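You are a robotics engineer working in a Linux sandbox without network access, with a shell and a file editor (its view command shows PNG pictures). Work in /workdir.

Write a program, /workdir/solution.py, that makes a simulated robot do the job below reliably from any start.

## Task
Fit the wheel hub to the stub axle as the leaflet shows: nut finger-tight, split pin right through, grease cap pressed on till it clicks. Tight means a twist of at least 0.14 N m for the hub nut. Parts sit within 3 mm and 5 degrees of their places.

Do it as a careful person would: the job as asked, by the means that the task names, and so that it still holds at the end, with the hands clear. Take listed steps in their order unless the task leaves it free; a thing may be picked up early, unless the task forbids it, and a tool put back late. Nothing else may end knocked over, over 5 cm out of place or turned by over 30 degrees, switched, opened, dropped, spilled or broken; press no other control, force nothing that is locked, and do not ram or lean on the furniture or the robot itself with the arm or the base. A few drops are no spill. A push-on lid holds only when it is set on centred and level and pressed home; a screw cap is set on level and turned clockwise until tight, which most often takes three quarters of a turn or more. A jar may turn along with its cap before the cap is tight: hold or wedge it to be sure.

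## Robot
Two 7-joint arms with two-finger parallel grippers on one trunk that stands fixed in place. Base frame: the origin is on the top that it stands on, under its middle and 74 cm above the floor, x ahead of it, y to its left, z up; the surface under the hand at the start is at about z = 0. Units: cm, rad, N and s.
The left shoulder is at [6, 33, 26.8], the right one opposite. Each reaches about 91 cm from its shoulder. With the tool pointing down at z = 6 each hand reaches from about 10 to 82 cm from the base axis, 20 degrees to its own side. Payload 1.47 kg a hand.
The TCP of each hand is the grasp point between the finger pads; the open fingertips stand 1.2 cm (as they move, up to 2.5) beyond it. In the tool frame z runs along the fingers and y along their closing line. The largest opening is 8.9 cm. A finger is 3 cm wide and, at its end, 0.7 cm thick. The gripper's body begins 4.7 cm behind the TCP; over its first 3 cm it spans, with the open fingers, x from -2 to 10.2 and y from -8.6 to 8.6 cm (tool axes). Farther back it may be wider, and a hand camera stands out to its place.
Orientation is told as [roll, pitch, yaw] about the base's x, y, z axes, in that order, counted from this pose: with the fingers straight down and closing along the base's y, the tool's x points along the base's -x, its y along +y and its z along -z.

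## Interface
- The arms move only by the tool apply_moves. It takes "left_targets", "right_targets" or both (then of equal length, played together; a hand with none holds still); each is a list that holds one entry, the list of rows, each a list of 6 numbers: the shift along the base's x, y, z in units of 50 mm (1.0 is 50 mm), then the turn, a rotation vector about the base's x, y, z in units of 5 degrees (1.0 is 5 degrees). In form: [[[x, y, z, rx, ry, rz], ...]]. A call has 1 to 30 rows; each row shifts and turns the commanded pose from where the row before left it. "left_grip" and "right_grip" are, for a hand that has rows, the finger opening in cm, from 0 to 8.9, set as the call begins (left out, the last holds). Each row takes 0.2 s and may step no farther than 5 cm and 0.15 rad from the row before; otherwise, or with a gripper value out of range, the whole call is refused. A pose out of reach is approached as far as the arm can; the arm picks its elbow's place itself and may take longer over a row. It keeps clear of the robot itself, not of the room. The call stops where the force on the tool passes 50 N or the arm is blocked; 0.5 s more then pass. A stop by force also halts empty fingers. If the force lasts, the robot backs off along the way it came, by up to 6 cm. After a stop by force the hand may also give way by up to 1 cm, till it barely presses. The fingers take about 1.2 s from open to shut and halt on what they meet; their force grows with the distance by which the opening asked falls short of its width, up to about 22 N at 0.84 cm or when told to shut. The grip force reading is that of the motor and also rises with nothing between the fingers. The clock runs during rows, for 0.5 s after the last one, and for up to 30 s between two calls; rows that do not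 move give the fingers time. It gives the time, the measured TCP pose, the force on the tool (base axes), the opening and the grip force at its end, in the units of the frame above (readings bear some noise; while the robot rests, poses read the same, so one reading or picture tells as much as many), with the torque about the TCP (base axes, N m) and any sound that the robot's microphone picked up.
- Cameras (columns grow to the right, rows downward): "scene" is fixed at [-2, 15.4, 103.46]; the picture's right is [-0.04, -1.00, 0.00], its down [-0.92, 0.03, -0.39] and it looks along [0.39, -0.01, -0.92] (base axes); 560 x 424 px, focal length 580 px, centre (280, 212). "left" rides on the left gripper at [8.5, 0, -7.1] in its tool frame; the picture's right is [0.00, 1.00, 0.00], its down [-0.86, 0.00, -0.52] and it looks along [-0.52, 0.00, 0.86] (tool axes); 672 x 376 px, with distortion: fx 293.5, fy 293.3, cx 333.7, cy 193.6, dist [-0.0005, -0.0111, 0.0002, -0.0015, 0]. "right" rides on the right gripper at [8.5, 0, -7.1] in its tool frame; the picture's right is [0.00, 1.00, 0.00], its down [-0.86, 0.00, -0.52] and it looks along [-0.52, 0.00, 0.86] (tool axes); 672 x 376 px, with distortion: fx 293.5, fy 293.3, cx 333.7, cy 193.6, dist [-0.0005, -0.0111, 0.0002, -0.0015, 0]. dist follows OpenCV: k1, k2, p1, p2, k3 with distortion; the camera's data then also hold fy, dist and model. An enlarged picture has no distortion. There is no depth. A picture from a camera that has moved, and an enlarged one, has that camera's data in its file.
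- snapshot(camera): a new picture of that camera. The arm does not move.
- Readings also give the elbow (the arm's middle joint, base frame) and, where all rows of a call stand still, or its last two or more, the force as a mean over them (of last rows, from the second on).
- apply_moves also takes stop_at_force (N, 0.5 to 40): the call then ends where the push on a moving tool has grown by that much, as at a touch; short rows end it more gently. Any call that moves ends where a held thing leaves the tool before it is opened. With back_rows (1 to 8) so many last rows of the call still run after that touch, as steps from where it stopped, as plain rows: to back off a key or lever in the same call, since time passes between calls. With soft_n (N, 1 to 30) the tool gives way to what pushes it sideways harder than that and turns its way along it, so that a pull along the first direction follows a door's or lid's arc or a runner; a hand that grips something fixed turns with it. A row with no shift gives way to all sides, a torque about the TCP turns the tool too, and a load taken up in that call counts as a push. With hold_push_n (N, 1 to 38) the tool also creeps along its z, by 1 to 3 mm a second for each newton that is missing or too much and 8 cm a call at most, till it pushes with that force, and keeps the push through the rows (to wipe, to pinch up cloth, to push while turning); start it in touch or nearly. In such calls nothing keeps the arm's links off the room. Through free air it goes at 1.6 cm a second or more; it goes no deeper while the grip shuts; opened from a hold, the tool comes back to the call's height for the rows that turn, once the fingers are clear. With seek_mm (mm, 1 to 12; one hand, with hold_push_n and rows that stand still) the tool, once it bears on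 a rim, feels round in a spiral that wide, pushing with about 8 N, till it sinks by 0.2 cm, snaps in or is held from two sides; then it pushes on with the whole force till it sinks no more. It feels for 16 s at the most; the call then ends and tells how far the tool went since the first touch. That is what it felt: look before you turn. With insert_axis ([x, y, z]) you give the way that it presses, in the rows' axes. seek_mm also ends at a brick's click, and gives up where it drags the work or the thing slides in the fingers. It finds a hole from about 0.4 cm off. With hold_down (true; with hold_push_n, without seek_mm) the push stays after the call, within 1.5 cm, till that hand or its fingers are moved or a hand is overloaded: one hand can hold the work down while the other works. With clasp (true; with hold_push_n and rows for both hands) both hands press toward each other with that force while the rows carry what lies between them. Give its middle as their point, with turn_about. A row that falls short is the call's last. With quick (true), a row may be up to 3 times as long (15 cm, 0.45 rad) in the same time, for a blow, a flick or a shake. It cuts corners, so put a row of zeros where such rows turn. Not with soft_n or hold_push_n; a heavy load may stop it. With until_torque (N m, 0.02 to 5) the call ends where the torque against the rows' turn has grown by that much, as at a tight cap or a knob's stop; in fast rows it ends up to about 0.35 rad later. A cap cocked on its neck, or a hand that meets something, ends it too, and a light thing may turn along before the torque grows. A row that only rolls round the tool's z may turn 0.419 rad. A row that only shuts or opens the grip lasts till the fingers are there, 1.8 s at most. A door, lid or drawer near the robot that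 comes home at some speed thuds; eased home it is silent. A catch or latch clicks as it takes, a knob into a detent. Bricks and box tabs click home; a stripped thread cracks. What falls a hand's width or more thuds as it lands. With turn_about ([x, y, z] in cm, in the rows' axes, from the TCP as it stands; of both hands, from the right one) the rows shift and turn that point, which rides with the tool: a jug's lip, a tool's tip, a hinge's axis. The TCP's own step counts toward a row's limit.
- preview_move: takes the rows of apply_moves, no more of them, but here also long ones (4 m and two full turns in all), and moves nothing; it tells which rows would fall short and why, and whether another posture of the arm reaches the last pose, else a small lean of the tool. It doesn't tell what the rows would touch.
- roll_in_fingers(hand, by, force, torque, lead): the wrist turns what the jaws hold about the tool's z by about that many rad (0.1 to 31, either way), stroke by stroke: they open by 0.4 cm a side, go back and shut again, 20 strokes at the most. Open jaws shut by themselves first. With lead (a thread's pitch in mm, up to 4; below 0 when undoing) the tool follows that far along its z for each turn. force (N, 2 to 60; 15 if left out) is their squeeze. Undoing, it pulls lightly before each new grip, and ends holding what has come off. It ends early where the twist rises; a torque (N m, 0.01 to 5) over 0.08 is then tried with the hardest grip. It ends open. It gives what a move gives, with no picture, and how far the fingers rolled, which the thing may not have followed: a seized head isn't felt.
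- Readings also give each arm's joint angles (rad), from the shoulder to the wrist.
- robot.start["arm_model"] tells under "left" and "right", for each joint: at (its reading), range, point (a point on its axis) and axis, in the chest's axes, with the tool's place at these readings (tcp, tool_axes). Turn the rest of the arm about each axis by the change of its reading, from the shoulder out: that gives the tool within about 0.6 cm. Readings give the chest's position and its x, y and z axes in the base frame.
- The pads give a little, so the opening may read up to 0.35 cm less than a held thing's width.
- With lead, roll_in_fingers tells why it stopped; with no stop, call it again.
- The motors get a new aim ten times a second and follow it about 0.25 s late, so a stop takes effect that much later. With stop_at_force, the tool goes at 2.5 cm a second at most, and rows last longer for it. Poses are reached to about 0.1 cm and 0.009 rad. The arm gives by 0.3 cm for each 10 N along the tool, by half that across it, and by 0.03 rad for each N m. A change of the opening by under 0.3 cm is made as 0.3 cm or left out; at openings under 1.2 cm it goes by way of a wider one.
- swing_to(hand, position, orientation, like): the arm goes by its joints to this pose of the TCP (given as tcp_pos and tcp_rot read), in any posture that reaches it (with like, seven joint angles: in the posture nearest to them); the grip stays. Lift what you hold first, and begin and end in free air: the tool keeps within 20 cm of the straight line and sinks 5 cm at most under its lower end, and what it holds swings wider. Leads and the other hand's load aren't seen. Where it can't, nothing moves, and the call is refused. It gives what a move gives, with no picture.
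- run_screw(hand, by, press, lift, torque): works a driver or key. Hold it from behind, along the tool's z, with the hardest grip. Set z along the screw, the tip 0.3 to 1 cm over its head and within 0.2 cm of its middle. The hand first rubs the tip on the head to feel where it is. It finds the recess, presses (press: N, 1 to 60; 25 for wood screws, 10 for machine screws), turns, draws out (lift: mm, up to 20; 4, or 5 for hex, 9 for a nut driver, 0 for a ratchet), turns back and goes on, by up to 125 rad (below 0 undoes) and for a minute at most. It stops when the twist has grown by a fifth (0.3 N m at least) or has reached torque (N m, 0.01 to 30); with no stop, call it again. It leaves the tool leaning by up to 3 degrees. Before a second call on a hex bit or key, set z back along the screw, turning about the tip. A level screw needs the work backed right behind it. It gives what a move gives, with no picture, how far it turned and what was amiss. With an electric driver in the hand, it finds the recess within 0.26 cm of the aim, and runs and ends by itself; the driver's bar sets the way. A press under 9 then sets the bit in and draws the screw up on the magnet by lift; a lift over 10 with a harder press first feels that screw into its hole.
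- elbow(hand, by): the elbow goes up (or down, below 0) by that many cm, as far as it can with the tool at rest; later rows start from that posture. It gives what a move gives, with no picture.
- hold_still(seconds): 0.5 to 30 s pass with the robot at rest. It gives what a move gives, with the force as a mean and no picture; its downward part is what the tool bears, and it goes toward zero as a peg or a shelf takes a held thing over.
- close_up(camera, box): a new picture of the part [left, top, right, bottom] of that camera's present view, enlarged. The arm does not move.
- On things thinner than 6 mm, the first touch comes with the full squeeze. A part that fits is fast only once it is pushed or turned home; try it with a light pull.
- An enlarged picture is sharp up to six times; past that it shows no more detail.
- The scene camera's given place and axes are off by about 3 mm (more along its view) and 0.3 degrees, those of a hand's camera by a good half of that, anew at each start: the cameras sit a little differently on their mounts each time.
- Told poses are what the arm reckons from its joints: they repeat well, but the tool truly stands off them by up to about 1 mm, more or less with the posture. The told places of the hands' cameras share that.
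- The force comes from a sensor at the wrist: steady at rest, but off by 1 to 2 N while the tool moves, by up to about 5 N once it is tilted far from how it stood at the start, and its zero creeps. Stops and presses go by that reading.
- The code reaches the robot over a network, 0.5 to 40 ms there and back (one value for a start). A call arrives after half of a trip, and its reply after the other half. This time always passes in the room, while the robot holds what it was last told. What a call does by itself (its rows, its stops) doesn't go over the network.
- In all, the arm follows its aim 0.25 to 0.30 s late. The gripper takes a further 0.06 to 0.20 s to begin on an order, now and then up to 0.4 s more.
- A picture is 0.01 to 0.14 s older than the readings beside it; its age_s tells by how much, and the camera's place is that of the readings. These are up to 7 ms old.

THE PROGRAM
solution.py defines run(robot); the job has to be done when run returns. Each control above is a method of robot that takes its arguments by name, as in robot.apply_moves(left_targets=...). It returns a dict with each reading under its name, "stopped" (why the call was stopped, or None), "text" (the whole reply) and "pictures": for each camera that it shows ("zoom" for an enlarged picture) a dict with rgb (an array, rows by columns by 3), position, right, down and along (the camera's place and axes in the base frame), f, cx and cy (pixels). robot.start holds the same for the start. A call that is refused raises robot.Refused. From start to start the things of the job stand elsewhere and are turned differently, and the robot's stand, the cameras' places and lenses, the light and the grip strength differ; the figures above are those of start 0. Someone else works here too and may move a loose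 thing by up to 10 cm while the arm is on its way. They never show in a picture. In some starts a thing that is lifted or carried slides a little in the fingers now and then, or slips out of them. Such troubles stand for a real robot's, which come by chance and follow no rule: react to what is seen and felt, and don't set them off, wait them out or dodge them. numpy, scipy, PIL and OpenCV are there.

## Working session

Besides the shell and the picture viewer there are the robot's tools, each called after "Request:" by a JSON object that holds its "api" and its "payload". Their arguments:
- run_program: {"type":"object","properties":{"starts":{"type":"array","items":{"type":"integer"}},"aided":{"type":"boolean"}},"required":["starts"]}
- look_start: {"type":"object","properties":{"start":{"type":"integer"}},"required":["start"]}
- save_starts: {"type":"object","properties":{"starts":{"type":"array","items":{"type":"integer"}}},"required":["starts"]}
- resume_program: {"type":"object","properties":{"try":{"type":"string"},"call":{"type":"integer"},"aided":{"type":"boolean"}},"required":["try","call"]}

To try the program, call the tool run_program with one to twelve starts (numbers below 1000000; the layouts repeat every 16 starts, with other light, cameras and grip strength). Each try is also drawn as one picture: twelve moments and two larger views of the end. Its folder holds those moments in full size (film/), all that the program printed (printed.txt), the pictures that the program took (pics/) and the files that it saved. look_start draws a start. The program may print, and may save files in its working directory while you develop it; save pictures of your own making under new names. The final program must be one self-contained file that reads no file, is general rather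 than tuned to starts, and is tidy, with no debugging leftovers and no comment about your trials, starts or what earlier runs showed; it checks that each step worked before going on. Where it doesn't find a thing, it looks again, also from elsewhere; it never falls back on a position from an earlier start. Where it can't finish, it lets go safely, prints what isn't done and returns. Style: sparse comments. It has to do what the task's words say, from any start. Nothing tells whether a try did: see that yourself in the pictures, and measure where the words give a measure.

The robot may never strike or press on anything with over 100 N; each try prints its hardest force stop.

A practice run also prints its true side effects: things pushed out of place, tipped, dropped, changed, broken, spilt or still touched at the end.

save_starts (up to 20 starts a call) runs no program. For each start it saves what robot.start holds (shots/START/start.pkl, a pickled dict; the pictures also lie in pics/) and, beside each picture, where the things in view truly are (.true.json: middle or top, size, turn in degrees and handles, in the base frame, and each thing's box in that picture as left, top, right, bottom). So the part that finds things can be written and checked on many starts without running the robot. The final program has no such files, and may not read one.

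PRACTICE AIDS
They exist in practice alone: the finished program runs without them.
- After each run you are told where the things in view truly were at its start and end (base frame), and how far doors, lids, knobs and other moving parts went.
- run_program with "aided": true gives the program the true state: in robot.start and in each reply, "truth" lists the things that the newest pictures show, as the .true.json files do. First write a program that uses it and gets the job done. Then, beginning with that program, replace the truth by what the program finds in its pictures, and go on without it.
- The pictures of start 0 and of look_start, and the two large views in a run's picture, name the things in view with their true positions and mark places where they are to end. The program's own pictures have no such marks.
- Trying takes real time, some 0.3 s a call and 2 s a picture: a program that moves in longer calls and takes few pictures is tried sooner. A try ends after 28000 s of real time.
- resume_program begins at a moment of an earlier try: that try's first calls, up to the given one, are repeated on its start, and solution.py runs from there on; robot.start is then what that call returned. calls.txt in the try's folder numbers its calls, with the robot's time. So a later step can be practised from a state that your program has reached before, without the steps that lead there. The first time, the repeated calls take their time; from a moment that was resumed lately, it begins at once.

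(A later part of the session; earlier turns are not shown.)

```bash
cd /workdir && cat src/i_job.py
```

```text
# ---------------------------------------------------------------- the job

NUT_SEAT, THREAD_LEAD, TIGHT = 10.7, 0.15, 0.27
HUB_TOP, JOURNAL_TOP, PLATE_TOP = HUB.seat + HUB.height, 8.3, 4.18
PIN_PAST_MIDDLE = 0.1


def fit_on_axle(view, kind, axle, seat):
    """The part where it fits best on the axle, at its seat or caught higher up."""
    shaft = None if kind is CAP else column(axle, 0.8, AXLE_TOP)
    rims = circles(kind.rims, bearing(view.place - axle))

    def attempt(foot, tilt, spread):
        axes = turned(tilt)
        if kind.marks:
            axes = max((axes @ turned(UP * yaw) for yaw in np.arange(0, kind.period, 0.02)),
                       key=lambda turn: search(view, kind.marks, [foot], 0.05, turn)[0])
        return refine(view, kind, foot, axes, np.eye(3), spread + [0.1 * bool(kind.marks)], hidden_by=shaft)

    starts = []
    for tilt, towards in [(0, 0), *product((0.14, 0.27), np.arange(12) * PI / 6)]:
        span = (AXLE_TOP - seat - 0.3) / 2
        feet = lattice(axle + (AXLE_TOP - span) * UP, (span, 0.15 * bool(tilt)), 0.075, UP, heading(towards))
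        scores = search(view, rims, feet, 0.06, turned(tilt * heading(towards + PI / 2)))
        starts.append((scores.max(), feet[scores.argmax()], tilt * heading(towards + PI / 2)))
    starts.sort(key=lambda start: -start[0])
    caught = best(attempt(foot, tilt, [0.08, 0.08, 0.2, 0.1, 0.1]) for _, foot, tilt in starts[:6])
    seated = attempt(place_rims(view, kind.rims, axle + seat * UP, 0), 0 * UP, [0.1, 0.1, 0.05, 0.005, 0.005])
    quality, foot, axes = caught if caught[0] > max(seated[0] + 0.18, 0.56) else seated
    return Thing(kind, foot, bearing(axes[:, 0]), quality, np.cross(UP, axes[:, 2]))


def fit_in_hole(view, axle, yaw):
    """The split pin where it fits best in the axle's hole, pointing that way."""
    axes = turned(UP * yaw)
    eyes = lattice(axle + PIN.seat * UP - 2.1 * axes[:, 0], (1.0, 0.1), 0.04, axes[:, 0], axes[:, 1])

    def attempt(rolled):
        eye = eyes[search(view, circles(PIN.rims), eyes, 0.04, rolled).argmax()]
        return refine(view, PIN, eye, rolled, axes, [0.15, 0.1, 0.02, 0.05, 0.02, 0.05], hidden_by=column(axle, 1.0, AXLE_TOP))

    quality, eye, _ = best(attempt(axes @ turned([roll, 0, 0])) for roll in (0, 0.26, -0.26))
    return Thing(PIN, eye, yaw, quality)


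class Job(Handling):
    def __init__(self, robot):
        super().__init__(robot)
        self.nut, self.clicks_before_cap = None, None

    def square_yaws(self, kind):
        """The yaws at which the part is in its place and the fingers pass between the hub's studs."""
        step = kind.period or (PI / 2 if HUB not in self.to_fit else PI / 12)
        return self.hole + np.arange(0, 2 * PI - 0.1, step)

    def easiest(self, position, yaws):
        """The upright tool's axes at the yaw that suits the arm best there."""
        return min(map(tool_axes, yaws), key=lambda axes: self.awkwardness(position, axes)
                   + 0.2 * np.linalg.norm(turn_between(self.arm.aim_axes, axes)))

    def lowest(self, grasp, axes):
        """How low the tool can go on the axle before its palm or its fingertips land."""
        ground = AXLE_TOP if grasp.by_wall else HUB_TOP if grasp.kind in (SMALL, WASHER) else 0
        tips = (hand_points([grasp.width]) @ axes[2]).min()
        return self.arm.axle[2] + max(AXLE_TOP - PALM, ground + 0.08 - tips)

    def lower(self, hold, yaw):
        """Threads the part down the axle as far as it and the hand can go; where it catches, lines it up anew."""
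        arm, kind = self.arm, hold.kind
        over = arm.axle + (AXLE_TOP + 0.8) * UP
        end = HUB_TOP + 0.05 if kind is RING else kind.seat - 0.3
        for attempt in range(7):
            aside = 0.1 * (attempt > 1) * heading(1.26 * attempt)
            position, axes = hold.tool_pose(arm.axle + aside + end * UP, yaw)
            position[2] = max(position[2], self.lowest(hold.grasp, axes))
            arm.move(at_height(position, arm.aim[2]))
            for force in (4, 7):
                arm.move(position, step=0.3, stop_at_force=force)
                if arm.position[2] < position[2] + 0.5:
                    return
            arm.move(at_height(arm.aim, hold.tool_pose(over, yaw)[0][2]), step=0.5, stop_at_force=12)
            hold = self.line_up(hold, over, yaw)
        raise Trouble(f"the {kind.name} does not go down the axle")

    def look_at_axle(self, height, half):
        """A close picture of the axle at that height, from over it with the hand open."""
        arm = self.arm
        position = arm.axle + LOOK_HEIGHT * UP
        if np.linalg.norm(arm.position - position) > 2 or flat(arm.axes[:, 2]) > 0.45:
            self.travel(position, self.easiest(position, self.square_yaws(HUB)), 6.0)
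        elif arm.opening < 4:
            arm.grip(6.0)
        return arm.close_up(arm.axle + height * UP, half)

    def on_axle(self, kind, seat):
        """The part as it shows on the axle (None if it does not), and whether it sits at that height."""
        view = self.look_at_axle((seat + kind.height + AXLE_TOP) / 2, max(kind.radius + 1, (AXLE_TOP - seat) / 2))
        axle = self.arm.axle if kind is CAP else axle_in(view, self.arm.axle)
        thing = fit_on_axle(view, kind, axle, seat)
        if thing.quality < 0.42:
            return None, False
        square = kind not in (HUB, LOCK) or abs(wrap(thing.yaw - self.hole, kind.period)) < 0.08
        return thing, square and not self.caught(thing, seat) and flat(thing.foot - axle) < 0.25

    def caught(self, thing, seat):
        return abs(thing.foot[2] - self.arm.axle[2] - seat) > 0.25 or flat(thing.up) > 0.08

    def press_down(self, thing):
        """Sets a cocked part level with a light push of both fingertips, astride the axle."""
        arm, kind = self.arm, thing.kind
        floor = max(kind.seat + kind.height - 0.2, {LARGE: JOURNAL_TOP + 0.15, SMALL: HUB_TOP + 0.1}.get(kind, 0))
        end = arm.axle + max(floor + tip_reach(kind.astride), AXLE_TOP - PALM) * UP
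        yaws = bearing(thing.up) + np.array([PI, -PI]) / 2
        if kind is RING or flat(thing.up) < 0.04:
            yaws = sorted(self.square_yaws(kind), key=lambda yaw: abs(wrap(yaw - yaws[0], PI)))[:2]
        self.travel(at_height(end, LOOK_HEIGHT), self.easiest(end, yaws), kind.astride)
        top = thing.foot[2] + kind.height + kind.radius * flat(thing.up)
        arm.move(at_height(end, max(end[2], top + tip_reach(kind.astride) + 0.5)), step=0.5, stop_at_force=4)
        arm.move(end, step=0.15, stop_at_force=8)
        arm.move(at_height(end, LOOK_HEIGHT), step=1.5)

    def nudge(self, seal):
        """Pushes the seal's low side in, where it lies askew on its seat and out of reach of a grip."""
        arm = self.arm
        out = unit(at_height(seal.up, 0) if flat(seal.up) > 0.04 else at_height(seal.foot - arm.axle, 0))
        end = arm.axle + (SEAL.radius - 0.1 + FINGER_HALF_WIDTH) * out + (PLATE_TOP + 0.15 + tip_reach(0)) * UP
        start = end + 1.0 * out
        self.travel(at_height(start, LOOK_HEIGHT), self.easiest(start, [bearing(-out)]), 0)
        arm.move(start, step=0.4, stop_at_force=3)
        arm.shift(end - start, step=0.1, stop_at_force=4)
        arm.shift(start - end)
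        arm.move(at_height(arm.aim, LOOK_HEIGHT), step=1.5)

    def seat_on_axle(self, kind):
        """As on_axle, after helping the part down where it has caught."""
        thing, sits = self.on_axle(kind, kind.seat)
        for _ in range(3):
            if thing is None or not self.caught(thing, kind.seat):
                break
            (self.nudge if kind is SEAL and thing.foot[2] < 6 else self.press_down)(thing)
            thing, sits = self.on_axle(kind, kind.seat)
        return thing, sits

    def retake(self, thing):
        """Takes hold of a part that hangs on the axle, across the way that it leans."""
        arm, kind = self.arm, thing.kind
        ways = [Grasp(kind, arm, yaw - self.hole * bool(kind.marks)) for yaw in self.square_yaws(kind)]
        grasp = min(ways, key=lambda grasp: self.awkwardness(*grasp.pose(thing)) + 30 * abs(grasp.pose(thing)[1][:, 1] @ thing.up))
        position, axes = grasp.pose(thing)
        position[2] = max(position[2] - 0.4 * grasp.on_ground, self.lowest(grasp, axes))
        self.travel(at_height(position, LOOK_HEIGHT), axes, grasp.opening)
        arm.move(position, step=0.4, stop_at_force=3)
        return self.take_hold(thing, grasp)

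    def left_at_axle(self, kind, tried):
        """Whether the last attempt ended at the axle without the part in the hand."""
        return tried and kind not in self.loose and flat(self.arm.position - self.axle) < 8

    def slide_on(self, kind, tried):
        """Threads the part on to the axle, from the bench or from where it has caught, and checks that it sits."""
        thing, sits = self.seat_on_axle(kind) if self.left_at_axle(kind, tried) else (None, False)
        if not sits:
            hold = self.retake(thing) if thing else self.pick(kind, tried)
            hold, yaw = self.bring(hold, lambda _: self.arm.axle + (AXLE_TOP + 0.8) * UP, dict.fromkeys(self.square_yaws(kind), 0))
            self.lower(hold, yaw)
            self.let_go(hold)
            thing, sits = self.seat_on_axle(kind)
        if not sits:
            raise Trouble(f"the {kind.name} does not sit in its place")
        return thing

    def tighten(self, nut):
        """Runs the nut down stroke by stroke, then turns it on until the twist is well over what is asked."""
        arm = self.arm
        position, points = arm.axle + (NUT_SEAT + 0.35 + tip_reach(NUT.width)) * UP, hand_points([3.5])
        outward = arm.outward_yaw(arm.axle)
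        rolls = np.linspace(-WRIST_RANGE, WRIST_RANGE, 30)
        clear = [arm.clearance(position, tool_axes(outward - roll), points, self.room) > 0 for roll in rolls]
        runs, _ = ndimage.label(clear)
        first, last = rolls[runs == np.bincount(runs, clear).argmax()][[0, -1]] + [0.1, -0.1]
        roll = first + (outward - nut.yaw - first) % NUT.period
        self.travel(position + 3 * UP, tool_axes(outward - roll), 3.5)
        if not arm.move(position, step=0.4, stop_at_force=4):
            raise Trouble("the fingers do not get round the hub nut")
        total, full = 0.0, 2 * PI * (NUT.seat - NUT_SEAT) / THREAD_LEAD
        while total < 1.6 * full:
            arm.grip(0)
            if not arm.holding():
                raise Trouble("the fingers missed the hub nut")
            slack, stroke = arm.reading("moment")[2], last - roll
            free = arm.roll(-stroke, 0.4 if total + stroke < 0.85 * full else 0.15,
                            -THREAD_LEAD * stroke / (2 * PI), until_torque=0.12)
            tight = not free and self.nip_up(slack)
            now = roll + stroke + wrap(outward - yaw_and_lean(arm.axes)[0] - roll - stroke)
            total += max(now - roll, 0.5)
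            arm.grip(3.5)
            if tight:
                arm.move(at_height(arm.aim, LOOK_HEIGHT), step=1.5)
                return
            roll = first + (now - first) % NUT.period
            arm.roll(now - roll, rise=position[2] - arm.aim[2])
            if not arm.at(position, tool_axes(outward - roll), 0.1):
                arm.move(position, tool_axes(outward - roll))
        raise Trouble("the hub nut does not come tight")

    def nip_up(self, slack):
        arm = self.arm
        for _ in range(12):
            arm.play([[0, 0, 0, 0, 0, -0.05]] + [np.zeros(6)] * 2)
            twist = arm.reading("moment")[2] - slack
            if twist > TIGHT or twist < 0.06:
                break
        return twist > 0.18

    def fit_nut(self, tried):
        self.nut = self.nut or self.slide_on(NUT, tried)
        self.tighten(self.nut)
        self.nut, sits = self.on_axle(NUT, NUT_SEAT)
        if not sits:
            raise Trouble("the hub nut is not down on its washer")
        return self.nut

    def insert_pin(self, hold):
        arm, axle = self.arm, self.arm.axle

        def eye(yaw, past, height=HOLE_HEIGHT):
            return axle + (past - EYE_TO_MIDDLE) * heading(yaw) + (height - PIN.height / 2) * UP

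        hold, yaw = self.bring(hold, lambda yaw: eye(yaw, -4.0, HOLE_HEIGHT + 1.2), {self.hole: 0, self.hole + PI: 5})
        aside = heading(yaw + PI / 2)
        axle = axle_in(arm.close_up(axle + AXLE_TOP * UP, 2), axle)
        for up, left in ((0, 0), (0.15, 0), (-0.15, 0), (0, 0.13), (0, -0.13), (0.3, 0), (-0.28, 0)):
            miss = up * UP + left * aside
            arm.move(*hold.tool_pose(eye(yaw, -3.5) + miss, yaw), step=0.5)
            if arm.move(*hold.tool_pose(eye(yaw, -1.0) + miss, yaw), step=0.15, stop_at_force=4):
                break
        else:
            arm.move(*hold.tool_pose(eye(yaw, -4.0), yaw), step=0.5)
            raise Trouble("the split pin does not go into its hole")
        arm.move(*hold.tool_pose(eye(yaw, PIN_PAST_MIDDLE) + miss, yaw), step=0.12, stop_at_force=4)
        arm.shift(-0.13 * UP)
        self.let_go(hold)

    def pin_in_hole(self):
        """The pin as it shows in its hole (None if it does not), and how much farther it has to go."""
        view = self.look_at_axle(HOLE_HEIGHT, 3.2)
        axle = axle_in(view, self.arm.axle)
        pin = max((fit_in_hole(view, axle, self.hole + turn) for turn in (0, PI)), key=lambda pin: pin.quality)
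        return pin if pin.quality > 0.25 else None, PIN_PAST_MIDDLE - (pin.middle - axle) @ heading(pin.yaw)

    def slide_pin(self, pin, by):
        arm = self.arm
        ways = [Grasp(PIN, arm, turn, 0, 1.25 * np.cos(turn)) for turn in (0, PI)]
        grasp = min(ways, key=lambda grasp: self.awkwardness(*grasp.pose(pin)))
        position, axes = grasp.pose(pin)
        self.travel(at_height(position, LOOK_HEIGHT), axes, grasp.opening)
        arm.move(position, step=0.4, stop_at_force=3)
        hold = self.take_hold(pin, grasp)
        arm.shift(by * heading(pin.yaw), step=0.1, stop_at_force=4)
        self.let_go(hold)

    def fit_pin(self, tried):
        pin, short = self.pin_in_hole() if self.left_at_axle(PIN, tried) else (None, 0)
        if pin is None:
            self.insert_pin(self.pick(PIN, tried))
            pin, short = self.pin_in_hole()
        for within in (0.12, 0.14, 0.17):
            if pin and abs(short) > within:
                self.slide_pin(pin, short)
                pin, short = self.pin_in_hole()
        if pin is None or abs(short) > 0.2:
            raise Trouble("the split pin is not right through its hole")
        return pin

    def fit_cap(self, tried):
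        if not tried:
            self.clicks_before_cap = sum(arm.clicks for arm in self.arms)
        cap = self.slide_on(CAP, tried)
        arm = self.arm
        over = arm.axle + (CAP.seat + CAP.height + tip_reach(0) + 0.4) * UP
        arm.move(at_height(over, arm.aim[2]), tool_axes(yaw_and_lean(arm.aim_axes)[0]))
        arm.grip(0)
        arm.move(over)
        for force in (20, 30, 38):
            arm.play([np.zeros(6)] * 10, hold_push_n=force)
            clicked = sum(arm.clicks for arm in self.arms) > self.clicks_before_cap
            if clicked:
                break
        arm.move(at_height(arm.aim, LOOK_HEIGHT), step=1.5)
        if not clicked:
            raise Trouble("the grease cap did not click home")
        return cap

    def fit(self, kind):
        special = {NUT: self.fit_nut, PIN: self.fit_pin, CAP: self.fit_cap}
        tried = []
        for attempts_left in reversed(range(8)):
            try:
                thing = special[kind](tried) if kind in special else self.slide_on(kind, tried)
                break
            except (Trouble, self.arm.robot.Refused) as trouble:
                self.put_back()
                if not attempts_left or isinstance(trouble, Lost):
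                    raise
        self.stack.append(solid_of(thing))
        self.fitted.append(thing)
        self.to_fit.remove(kind)


def run(robot):
    job = Job(robot)
    try:
        job.find_fixtures()
        job.find(ORDER)
        for kind in ORDER:
            job.fit(kind)
    except (Trouble, robot.Refused) as trouble:
        print(f"Stopped: {trouble}. Not fitted: {', '.join(kind.name for kind in job.to_fit)}.")
    try:
        job.park()
    except (Trouble, robot.Refused) as trouble:
        print(f"The hand is not drawn back all the way: {trouble}.")
```

```bash
cd /workdir && cat src/b_view.py src/c_parts.py
```

```text
# ---------------------------------------------------------------- pictures

BENCH_TINT = np.array([0.30, 0.22])


def camera_pose(picture):
    axes = np.array([picture["right"], picture["down"], picture["along"]], float).T
    return np.array(picture["position"], float), Rotation.from_matrix(axes).as_matrix()


def tints(rgb):
    """Green over red and green over blue, as logarithms: these hardly change with the light."""
    logs = np.log(cv2.GaussianBlur(rgb.astype(np.float32), (0, 0), 1.0) + 4)
    return logs[..., 1:2] - logs[..., ::2]


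def bench_tint(rgb):
    """The tint of the bench's green top as this camera shows it."""
    seen, tint = tints(rgb).reshape(-1, 2), BENCH_TINT
    for within in (0.18, 0.12, 0.08):
        near = seen[np.linalg.norm(seen - tint, axis=1) < within]
        if len(near) > 2000:
            tint = np.median(near, 0)
    return tint


class View:
    """A picture with its camera; offset is the known error of the camera's mount."""

    def __init__(self, picture, pose=None, offset=np.zeros(6), bench=BENCH_TINT):
        self.rgb = np.ascontiguousarray(picture["rgb"])
        self.sort_colours(bench)
        self.told_place, self.told_axes = pose or camera_pose(picture)
        self.focal = np.array([picture["f"], picture.get("fy", picture["f"])], float)
        self.middle = np.array([picture["cx"], picture["cy"]], float) - 0.5
        self.dist = picture.get("dist", np.zeros(5))
        self.size = np.array(self.rgb.shape[1::-1])
        self.smoothed = {}
        self.correct(offset)

    def sort_colours(self, bench):
        """Marks the bare bench and the blue parts rest."""
        self.tint = tints(self.rgb) - bench + BENCH_TINT
        green = np.linalg.norm(self.tint - BENCH_TINT, axis=-1) < 0.13
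        self.light = self.rgb[..., 1] / (np.median(self.rgb[green, 1]) if green.sum() > 100 else 140)
        self.bare = green & (self.light > 0.45)
        self.blue = (self.tint[..., 0] > 0.25) & (self.tint[..., 1] < -0.22)

    def correct(self, offset):
        self.place = self.told_place + self.told_axes @ offset[:3]
        self.axes = self.told_axes @ turned(offset[3:])

    def project(self, points):
        local = (np.asarray(points, float) - self.place) @ self.axes
        depth = np.maximum(local[..., 2], 1e-3)
        x, y = local[..., 0] / depth, local[..., 1] / depth
        if np.any(self.dist):
            k1, k2, p1, p2 = self.dist[:4]
            r2 = np.minimum(x * x + y * y, 3.0)
            gain = 1 + k1 * r2 + k2 * r2 * r2
            x, y = (x * gain + 2 * p1 * x * y + p2 * (r2 + 2 * x * x),
                    y * gain + 2 * p2 * x * y + p1 * (r2 + 2 * y * y))
        return np.stack([x, y], -1) * self.focal + self.middle

    def rays(self, pixels):
        xy = (np.asarray(pixels, float) - self.middle) / self.focal
        return np.concatenate([xy, np.ones_like(xy[..., :1])], -1) @ self.axes.T

    def onto(self, pixels, z):
        rays = self.rays(pixels)
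        return self.place + rays * (z - self.place[2]) / rays[..., 2:]

    def holds(self, pixels, margin=1):
        return ((pixels >= margin) & (pixels <= self.size - 1 - margin)).all(-1)

    def scale(self, point):
        """Pixels to a cm at that point."""
        return self.focal[0] / ((np.asarray(point) - self.place) @ self.axes[:, 2])

    def prospect(self, point):
        """How well the point shows: large near the camera, 0 at the picture's border."""
        pixel = self.project(point)
        return self.scale(point) * np.clip(min(pixel.min(), (self.size - pixel).min()) / 40, 0, 1)

    def sample(self, pixels, blur=0.8):
        """Colours at the pixels, on a scale that weighs dark and bright edges alike."""
        blur = round(blur, 1)
        if blur not in self.smoothed:
            self.smoothed[blur] = cv2.GaussianBlur(np.sqrt(self.rgb.astype(np.float32) + 8), (0, 0), blur)
        return read_off(self.smoothed[blur], pixels)

    def lookup(self, image, points):
        """The image's values where the points show; 0 outside the picture."""
        pixels = self.project(points)
        return read_off(image.astype(np.float32), pixels) * self.holds(pixels)


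def read_off(image, pixels):
    grid = np.clip(pixels, -1e4, 1e4).reshape(-1, pixels.shape[-2], 2).astype(np.float32)
    values = [cv2.remap(image, grid[first:first + 30000], None, cv2.INTER_LINEAR, borderMode=cv2.BORDER_REPLICATE)
              for first in range(0, len(grid), 30000)]
    return np.concatenate(values).reshape(pixels.shape[:-1] + image.shape[2:])


@dataclass
class Outline:
    """Points on a thing's edges in its own frame, each with the edge's direction."""
    points: np.ndarray
    tangents: np.ndarray

    def placed(self, view, origin, axes=np.eye(3)):
        """Where the points show in the picture, and the edges' normals there."""
        points = origin + self.points @ axes.T
        pixels = view.project(points)
        along = view.project(points + 0.01 * self.tangents @ axes.T) - pixels
        along /= np.linalg.norm(along, axis=-1, keepdims=True) + 1e-9
        return pixels, along[..., ::-1] * [1, -1]

    def pick(self, keep):
        return Outline(self.points[keep], self.tangents[keep])

    def __add__(self, other):
        return Outline(np.vstack([self.points, other.points]), np.vstack([self.tangents, other.tangents]))


def circles(rims, facing=0.0, count=None):
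    """rims: (radius, height, side); side 1 or -1 keeps the arc towards or away from the facing."""
    points, tangents = [], []
    for radius, z, side in rims:
        angles = np.linspace(0, 2 * PI, count or int(np.clip(45 * radius, 16, 72)), endpoint=False)
        angles = angles[side * np.cos(angles) >= 0.25 * abs(side)] + facing
        points.append(np.c_[radius * np.cos(angles), radius * np.sin(angles), np.full(len(angles), z)])
        tangents.append(np.c_[-np.sin(angles), np.cos(angles), np.zeros(len(angles))])
    return Outline(np.vstack(points), np.vstack(tangents))


def segments(ends, step=0.1):
    points, tangents = [], []
    for a, b in np.asarray(ends, float):
        length = np.linalg.norm(b - a)
        share = np.linspace(0, 1, max(2, int(length / step) + 1))[:, None]
        points.append(a + share * (b - a))
        tangents.append(np.tile((b - a) / length, (len(share), 1)))
    return Outline(np.vstack(points), np.vstack(tangents))


def contrast(view, pixels, normals, width):
    """How much like an edge each point looks, from 0 to 1; width is in pixels."""
    step = view.sample(pixels + normals * width, width * 0.6) - view.sample(pixels - normals * width, width * 0.6)
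    strength = np.linalg.norm(step, axis=-1) * view.holds(pixels)
    return strength / (strength + 1.2)


def search(view, outline, origins, width, axes=np.eye(3)):
    """The mean contrast along the outline for each of the origins."""
    origins = np.asarray(origins, float)
    normals = outline.placed(view, origins.mean(0), axes)[1]
    pixels = view.project(origins[:, None] + outline.points @ axes.T)
    return contrast(view, pixels, normals, max(0.8, width * view.scale(origins.mean(0)))).mean(1)


def best_pose(views, outline, origins, yaws, width):
    """The score, origin and yaw at which the outline lies best on edges."""
    scores = np.array([sum(search(view, outline, origins, width, turned(UP * yaw)) for view in views) for yaw in yaws])
    row, column = np.unravel_index(scores.argmax(), scores.shape)
    return scores.max() / len(views), origins[column], yaws[row]


def lattice(centre, span, step, first=(1, 0, 0), second=(0, 1, 0)):
    a, b = np.meshgrid(*(np.arange(-s, s + step / 2, step) for s in np.broadcast_to(span, 2)))
    return centre + np.outer(a, first) + np.outer(b, second)


def edges_near(view, pixels, normals, reach):
    """For each point the edge nearest to it along its normal, and that edge's weight."""
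    offsets = np.arange(-np.ceil(2 * reach) - 1.5, np.ceil(2 * reach) + 1.75, 0.5)
    line = pixels[:, None] + normals[:, None] * offsets[:, None]
    beside = normals[:, None, ::-1] * [1.5, -1.5]
    colours = (view.sample(line - beside) + view.sample(line) + view.sample(line + beside)) / 3
    slope = np.linalg.norm(colours[:, 2:] - colours[:, :-2], axis=-1)
    left, middle, right = slope[:, :-2], slope[:, 1:-1], slope[:, 2:]
    offsets = offsets[2:-2]
    worth = ((middle >= left) & (middle > right)) * middle / (middle + 0.5) * np.exp(-0.5 * (offsets / reach) ** 2)
    best = worth.argmax(1)
    left, middle, right = (v[np.arange(len(best)), best] for v in (left, middle, right))
    shift = offsets[best] + 0.25 * (left - right) / np.minimum(left - 2 * middle + right, -1e-6)
    weight = np.clip((middle - 0.07) / 0.3, 0, 1) * (worth.max(1) > 0) * view.holds(pixels, 3)
    return pixels + normals * np.where(weight > 0, shift, 0)[:, None], weight


def fit(view, outline, pose, spread, reaches=(0.12, 0.06, 0.03, 0.02)):
    """Fits pose(values) -> (origin, axes) to the picture's edges; spread is how far each value may stray from 0.

    Gives the values and the share of the outline that lies on an edge."""
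    values = np.zeros(len(spread))
    for reach in reaches:
        scale = view.scale(pose(values)[0])
        reach = max(reach * scale, 1.0)
        pixels, normals = outline.placed(view, *pose(values))
        found, weight = edges_near(view, pixels, normals, reach)

        def misses(v):
            origin, axes = pose(v)
            return ((view.project(origin + outline.points @ axes.T) - found) * normals).sum(1) / (0.5 * reach)

        for _ in range(4):
            miss = misses(values)
            slopes = np.array([(misses(values + d) - miss) / 1e-4 for d in np.eye(len(values)) * 1e-4]).T
            trust = 0.15 * weight / (1 + miss ** 2)
            normal = slopes.T @ (slopes * trust[:, None]) + np.diag(1 / np.square(spread))
            values = values - np.linalg.solve(normal, slopes.T @ (trust * miss) + values / np.square(spread))
    return values, float(np.mean(weight * (np.abs(misses(values)) < 2)))


def sharpness(view, outline, origin, axes):
    """The share of the outline that lies on edges which run along it."""
    pixels, normals = outline.placed(view, origin, axes)
    close = max(0.04 * view.scale(origin + axes @ outline.points.mean(0)), 1.2)
    found, weight = edges_near(view, pixels, normals, close)
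    across = contrast(view, found, normals, 1.2)
    along = contrast(view, found, normals[:, ::-1] * [1, -1], 1.2)
    return float(np.mean(weight * (np.linalg.norm(found - pixels, axis=1) < close) * (across > 2 * along)))


# ---------------------------------------------------------------- the parts

@dataclass(eq=False)
class Kind:
    """A part. Radii and heights are taken from the middle of its foot."""
    name: str
    profile: list                   # outer corners (radius, height)
    rims: list                      # round edges, as circles() takes them
    face: list                      # circles (radius, height) on its upper side
    colour: tuple                   # bounds of that side's two tints and of its brightness
    width: float                    # where the fingers take it
    tips: tuple                     # between which heights the fingertips may lie
    seat: float                     # height of its foot on the axle
    astride: float = 2.3            # opening at which the fingertips pass the axle and land on its top
    marks: Outline = None           # edges that show how it is turned
    period: float = 0.0             # turn after which it looks the same
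    squeeze: float = 0.0            # opening that is asked for to hold it
    flanks: Outline = None          # straight edges that show from their own side only

    @property
    def radius(self):
        return max(radius for radius, _ in self.profile)

    @property
    def height(self):
        return max(z for _, z in self.profile)

    def outline(self, view, foot, axes=np.eye(3)):
        facing = bearing((view.place - foot) @ axes)
        outline = circles(self.rims, facing)
        if self.flanks:
            outline += self.flanks.pick(np.cross(UP, self.flanks.tangents) @ heading(facing) > 0.3)
        return outline + self.marks if self.marks else outline


def bevelled(inner, outer, z):
    """The edges of a flat ring-shaped face with bevels on both sides."""
    return [(inner, z, 0), (outer, z, 0), (inner - 0.05, z - 0.05, -1), (outer + 0.045, z - 0.045, 1)]


def polygon(corners):
    return list(zip(corners, np.roll(corners, 1, 0)))


def repeated(outline, count):
    turns = [turned(UP * 2 * PI * k / count) for k in range(count)]
    return Outline(np.vstack([outline.points @ t.T for t in turns]), np.vstack([outline.tangents @ t.T for t in turns]))


STUD_CIRCLE, STUD_TOP = 4.85, 5.3
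STUD = circles([(0.5, STUD_TOP, 0)], count=16)
STUDS = repeated(Outline(STUD.points + STUD_CIRCLE * heading(PI / 4), STUD.tangents), 4)
FLATS = repeated(segments([[(-0.58, 1.13, 1.0), (0.58, 1.13, 1.0)]]), 6)
FLANKS = repeated(segments([[(-0.62, 1.2, z), (0.62, 1.2, z)] for z in (0.93, 0.07)]), 6)
POSTS = repeated(segments(polygon([(x, y, 1.7) for x, y in ((-0.19, 0.9), (0.19, 0.9), (0.19, 1.09), (-0.19, 1.09))])), 6)
LEGS = segments([[(0.55, side, 0.15), (3.45, side, 0.15)] for side in (-0.15, 0.15)], 0.08)
STEEL, BLACK = ((-0.15, -0.15, 0.5), (0.12, 0.4, 9)), ((-0.15, -0.2, 0), (0.18, 0.25, 0.85))
BRASS, BROWN = ((-0.3, -0.1, 0.5), (0.1, 1.3, 9)), ((-0.6, 0, 0.2), (-0.15, 0.4, 1.0))
ORANGE = (-1, 0.4, 0.4), (-0.2, 1.5, 9)

SEAL = Kind("grease seal", [(2.8, 0), (2.8, 0.7)], bevelled(2.2, 2.75, 0.7) + [(2.8, 0.03, 1), (2.14, 0.03, -1)],
            [(2.47, 0.7)], BROWN, width=5.6, tips=(0, 0.3), seat=4.2, astride=4.5, squeeze=4.0)
LARGE = Kind("large bearing", [(2.45, 0), (2.06, 1.5)], bevelled(1.42, 2.02, 1.5) + [(1.67, 1.5, 0)],
             [(1.85, 1.5)], BRASS, width=4.8, tips=(0, 0.3), seat=5.0)
SPACER = Kind("bearing spacer", [(1.71, 0), (1.71, 2.3)], bevelled(1.43, 1.67, 2.3) + [(1.71, 0.03, 1)],
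              [(1.55, 2.3)], BLACK, width=3.4, tips=(0.5, 1.5), seat=6.5)
HUB = Kind("wheel hub", [(2.9, 0), (5.7, 2.55), (5.7, 3.15), (2.58, 5.4)],
           [(2.06, 5.4, 0), (2.49, 5.4, 0), (2.58, 5.3, 1), (5.68, 3.15, 0)],
           [(2.28, 5.4), (5.4, 3.15)], STEEL, width=5.16, tips=(3.35, 4.0), seat=5.05, astride=4.1,
           marks=STUDS, period=PI / 2)
SMALL = Kind("small bearing", [(1.6, 0), (2.0, 1.4)], bevelled(1.02, 1.94, 1.4) + [(1.56, 1.4, 0)],
             [(1.75, 1.4)], BRASS, width=4.0, tips=(0.45, 1.0), seat=8.8)
WASHER = Kind("thrust washer", [(1.8, 0), (1.8, 0.5)], bevelled(0.9, 1.75, 0.5),
              [(1.1, 0.5), (1.55, 0.5)], STEEL, width=3.6, tips=(0.07, 0.27), seat=10.2)
NUT = Kind("hub nut", [(1.39, 0), (1.39, 1.0)], [(0.825, 1.0, 0)],
           [(0.98, 1.0)], STEEL, width=2.4, tips=(0.1, 0.65), seat=11.6, astride=1.9,
           marks=FLATS, period=PI / 3, flanks=FLANKS)
LOCK = Kind("nut lock", [(1.66, 0), (1.66, 0.87), (1.1, 1.7)], [(0.88, 0.87, 0), (1.59, 0.87, 0), (1.65, 0.03, 1)],
            [(1.38, 0.87)], BRASS, width=3.3, tips=(0.1, 0.55), seat=11.0, marks=POSTS, period=PI / 3)
PIN = Kind("split pin", [(0.52, 0), (0.52, 0.3)], [(0.5, 0.15, 0), (0.25, 0.15, 0)],
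           [(0.38, 0.2)], STEEL, width=1.0, tips=(0, 0.06), seat=12.05, marks=LEGS, period=2 * PI)
RING = Kind("centring ring", [(2.95, 0), (2.95, 1.0)], bevelled(2.68, 2.9, 1.0) + [(2.95, 0.03, 1)],
            [(2.79, 1.0)], ORANGE, width=5.9, tips=(0.1, 0.55), seat=8.15, astride=5.45)
CAP = Kind("grease cap", [(2.8, 0), (2.8, 0.85), (2.4, 3.56), (2.08, 3.9)],
           [(2.08, 3.9, 0), (2.4, 3.56, 1), (2.78, 0.85, 1)],
           [(0.7, 3.9), (1.7, 3.9)], STEEL, width=4.85, tips=(1.5, 2.5), seat=9.8, astride=2.6)
ORDER = [SEAL, LARGE, SPACER, HUB, SMALL, WASHER, NUT, LOCK, PIN, RING, CAP]
RIB_TOP, EYE_TO_MIDDLE = 1.3, 1.55


@dataclass
class Thing:
    kind: Kind
    foot: np.ndarray
    yaw: float = 0.0
    quality: float = 0.0
    tilt: tuple = (0.0, 0.0, 0.0)   # as a rotation vector

    @property
    def up(self):
        return turned(self.tilt)[:, 2]

    @property
    def middle(self):
        return self.foot + EYE_TO_MIDDLE * heading(self.yaw) * (self.kind is PIN)

    @property
    def radius(self):
        return self.kind.radius + EYE_TO_MIDDLE * (self.kind is PIN)


def stands_out(view, kind, feet):
    """For each of the feet, how well the part would cover what is not ground and leave the ground round it."""
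    ground = view.bare | view.blue
    profile, sides = np.array(kind.profile), circles([(1, 0, 0)], count=16).points
    away = feet.mean(0) - view.place
    outermost = (profile[:, :1] - profile[:, 1:] * (sides @ away) / away[2]).argmax(0)
    around = sides * (profile[outermost, :1] + 0.3) + profile[outermost, 1:] * UP
    face = circles([(radius, z, 0) for radius, z in kind.face], count=16).points
    return view.lookup(~ground, feet[:, None] + face).mean(1) ** 2 * (0.3 + view.lookup(ground, feet[:, None] + around).mean(1))


def place_rims(view, rims, guess, span):
    """The foot of an upright round thing near the guess."""
    facing = bearing(view.place - guess)
    coarse = circles(rims, facing, 36)
    for reach, step in ((span, 0.12), (0.15, 0.04)):
        origins = lattice(guess, reach, step)
        guess = origins[search(view, coarse, origins, step * 0.6).argmax()]
    return guess


def settle(view, kind, guess, rise=0.03):
    """Fits the part to the picture, upright and near the guess; rise is how unsure its height is."""
    foot, yaw = place_rims(view, kind.rims, guess, 0.24), 0.0
    if kind.marks:
        yaws = np.arange(0, kind.period, 0.08 / np.linalg.norm(kind.marks.points[:, :2], axis=1).max())
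        yaw = best_pose([view], kind.marks, foot[None], yaws, 0.06)[2]
    outline = kind.outline(view, foot, turned(UP * yaw))
    values, _ = fit(view, outline, lambda v: (foot + v[:3], turned(UP * (yaw + v[3]))),
                    [1, 1, rise, 0.2 if kind.marks else 1e-4], (0.08, 0.05, 0.03, 0.02))
    foot, yaw = foot + values[:3], yaw + values[3]
    return Thing(kind, foot, yaw, sharpness(view, outline, foot, turned(UP * yaw)))


def locate(view, kind, feet, rise=0.03):
    """The part where it fits best, with its foot at one of these places."""
    cover = stands_out(view, kind, feet)
    likely = np.argsort(-cover)[:400]
    feet, cover = feet[likely], cover[likely]
    scores = cover * search(view, circles(kind.rims, bearing(view.place - feet[0]), 36), feet, 0.1)
    things = []
    for _ in range(6 if kind is PIN else 2):
        things.append(settle(view, kind, feet[scores.argmax()], rise))
        scores[np.linalg.norm(feet - feet[scores.argmax()], axis=1) < 0.4] = 0
    for thing in things:
        thing.quality *= min(1.0, stands_out(view, kind, thing.foot[None])[0]) * (1.0 if coloured(view, thing) else 0.5)
    return max(things, key=lambda thing: thing.quality)


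def coloured(view, thing):
    face = thing.foot + circles([(radius, z, 0) for radius, z in thing.kind.face], count=16).points
    colour = [np.median(view.lookup(image, face)) for image in (view.tint[..., 0], view.tint[..., 1], view.light)]
    return np.all(np.clip(colour, *thing.kind.colour) == colour)


def on_rest(view, thing):
    return view.lookup(view.blue, thing.middle + circles([(thing.radius + 0.2, 0, 0)], count=24).points).mean() > 0.25


def recognise(view, kind, place, span, rise=0.03):
    """The part as it lies on the bench or on the parts rest, within span of the place."""
    thing = locate(view, kind, lattice(at_height(place, 0), span, 0.2), rise)
    if view.blue.mean() > 0.005:
        thing.quality *= not on_rest(view, thing)
        raised = locate(view, kind, lattice(at_height(place, RIB_TOP), span, 0.2), rise)
        if raised.quality > thing.quality and on_rest(view, raised):
            return raised
    return thing
```

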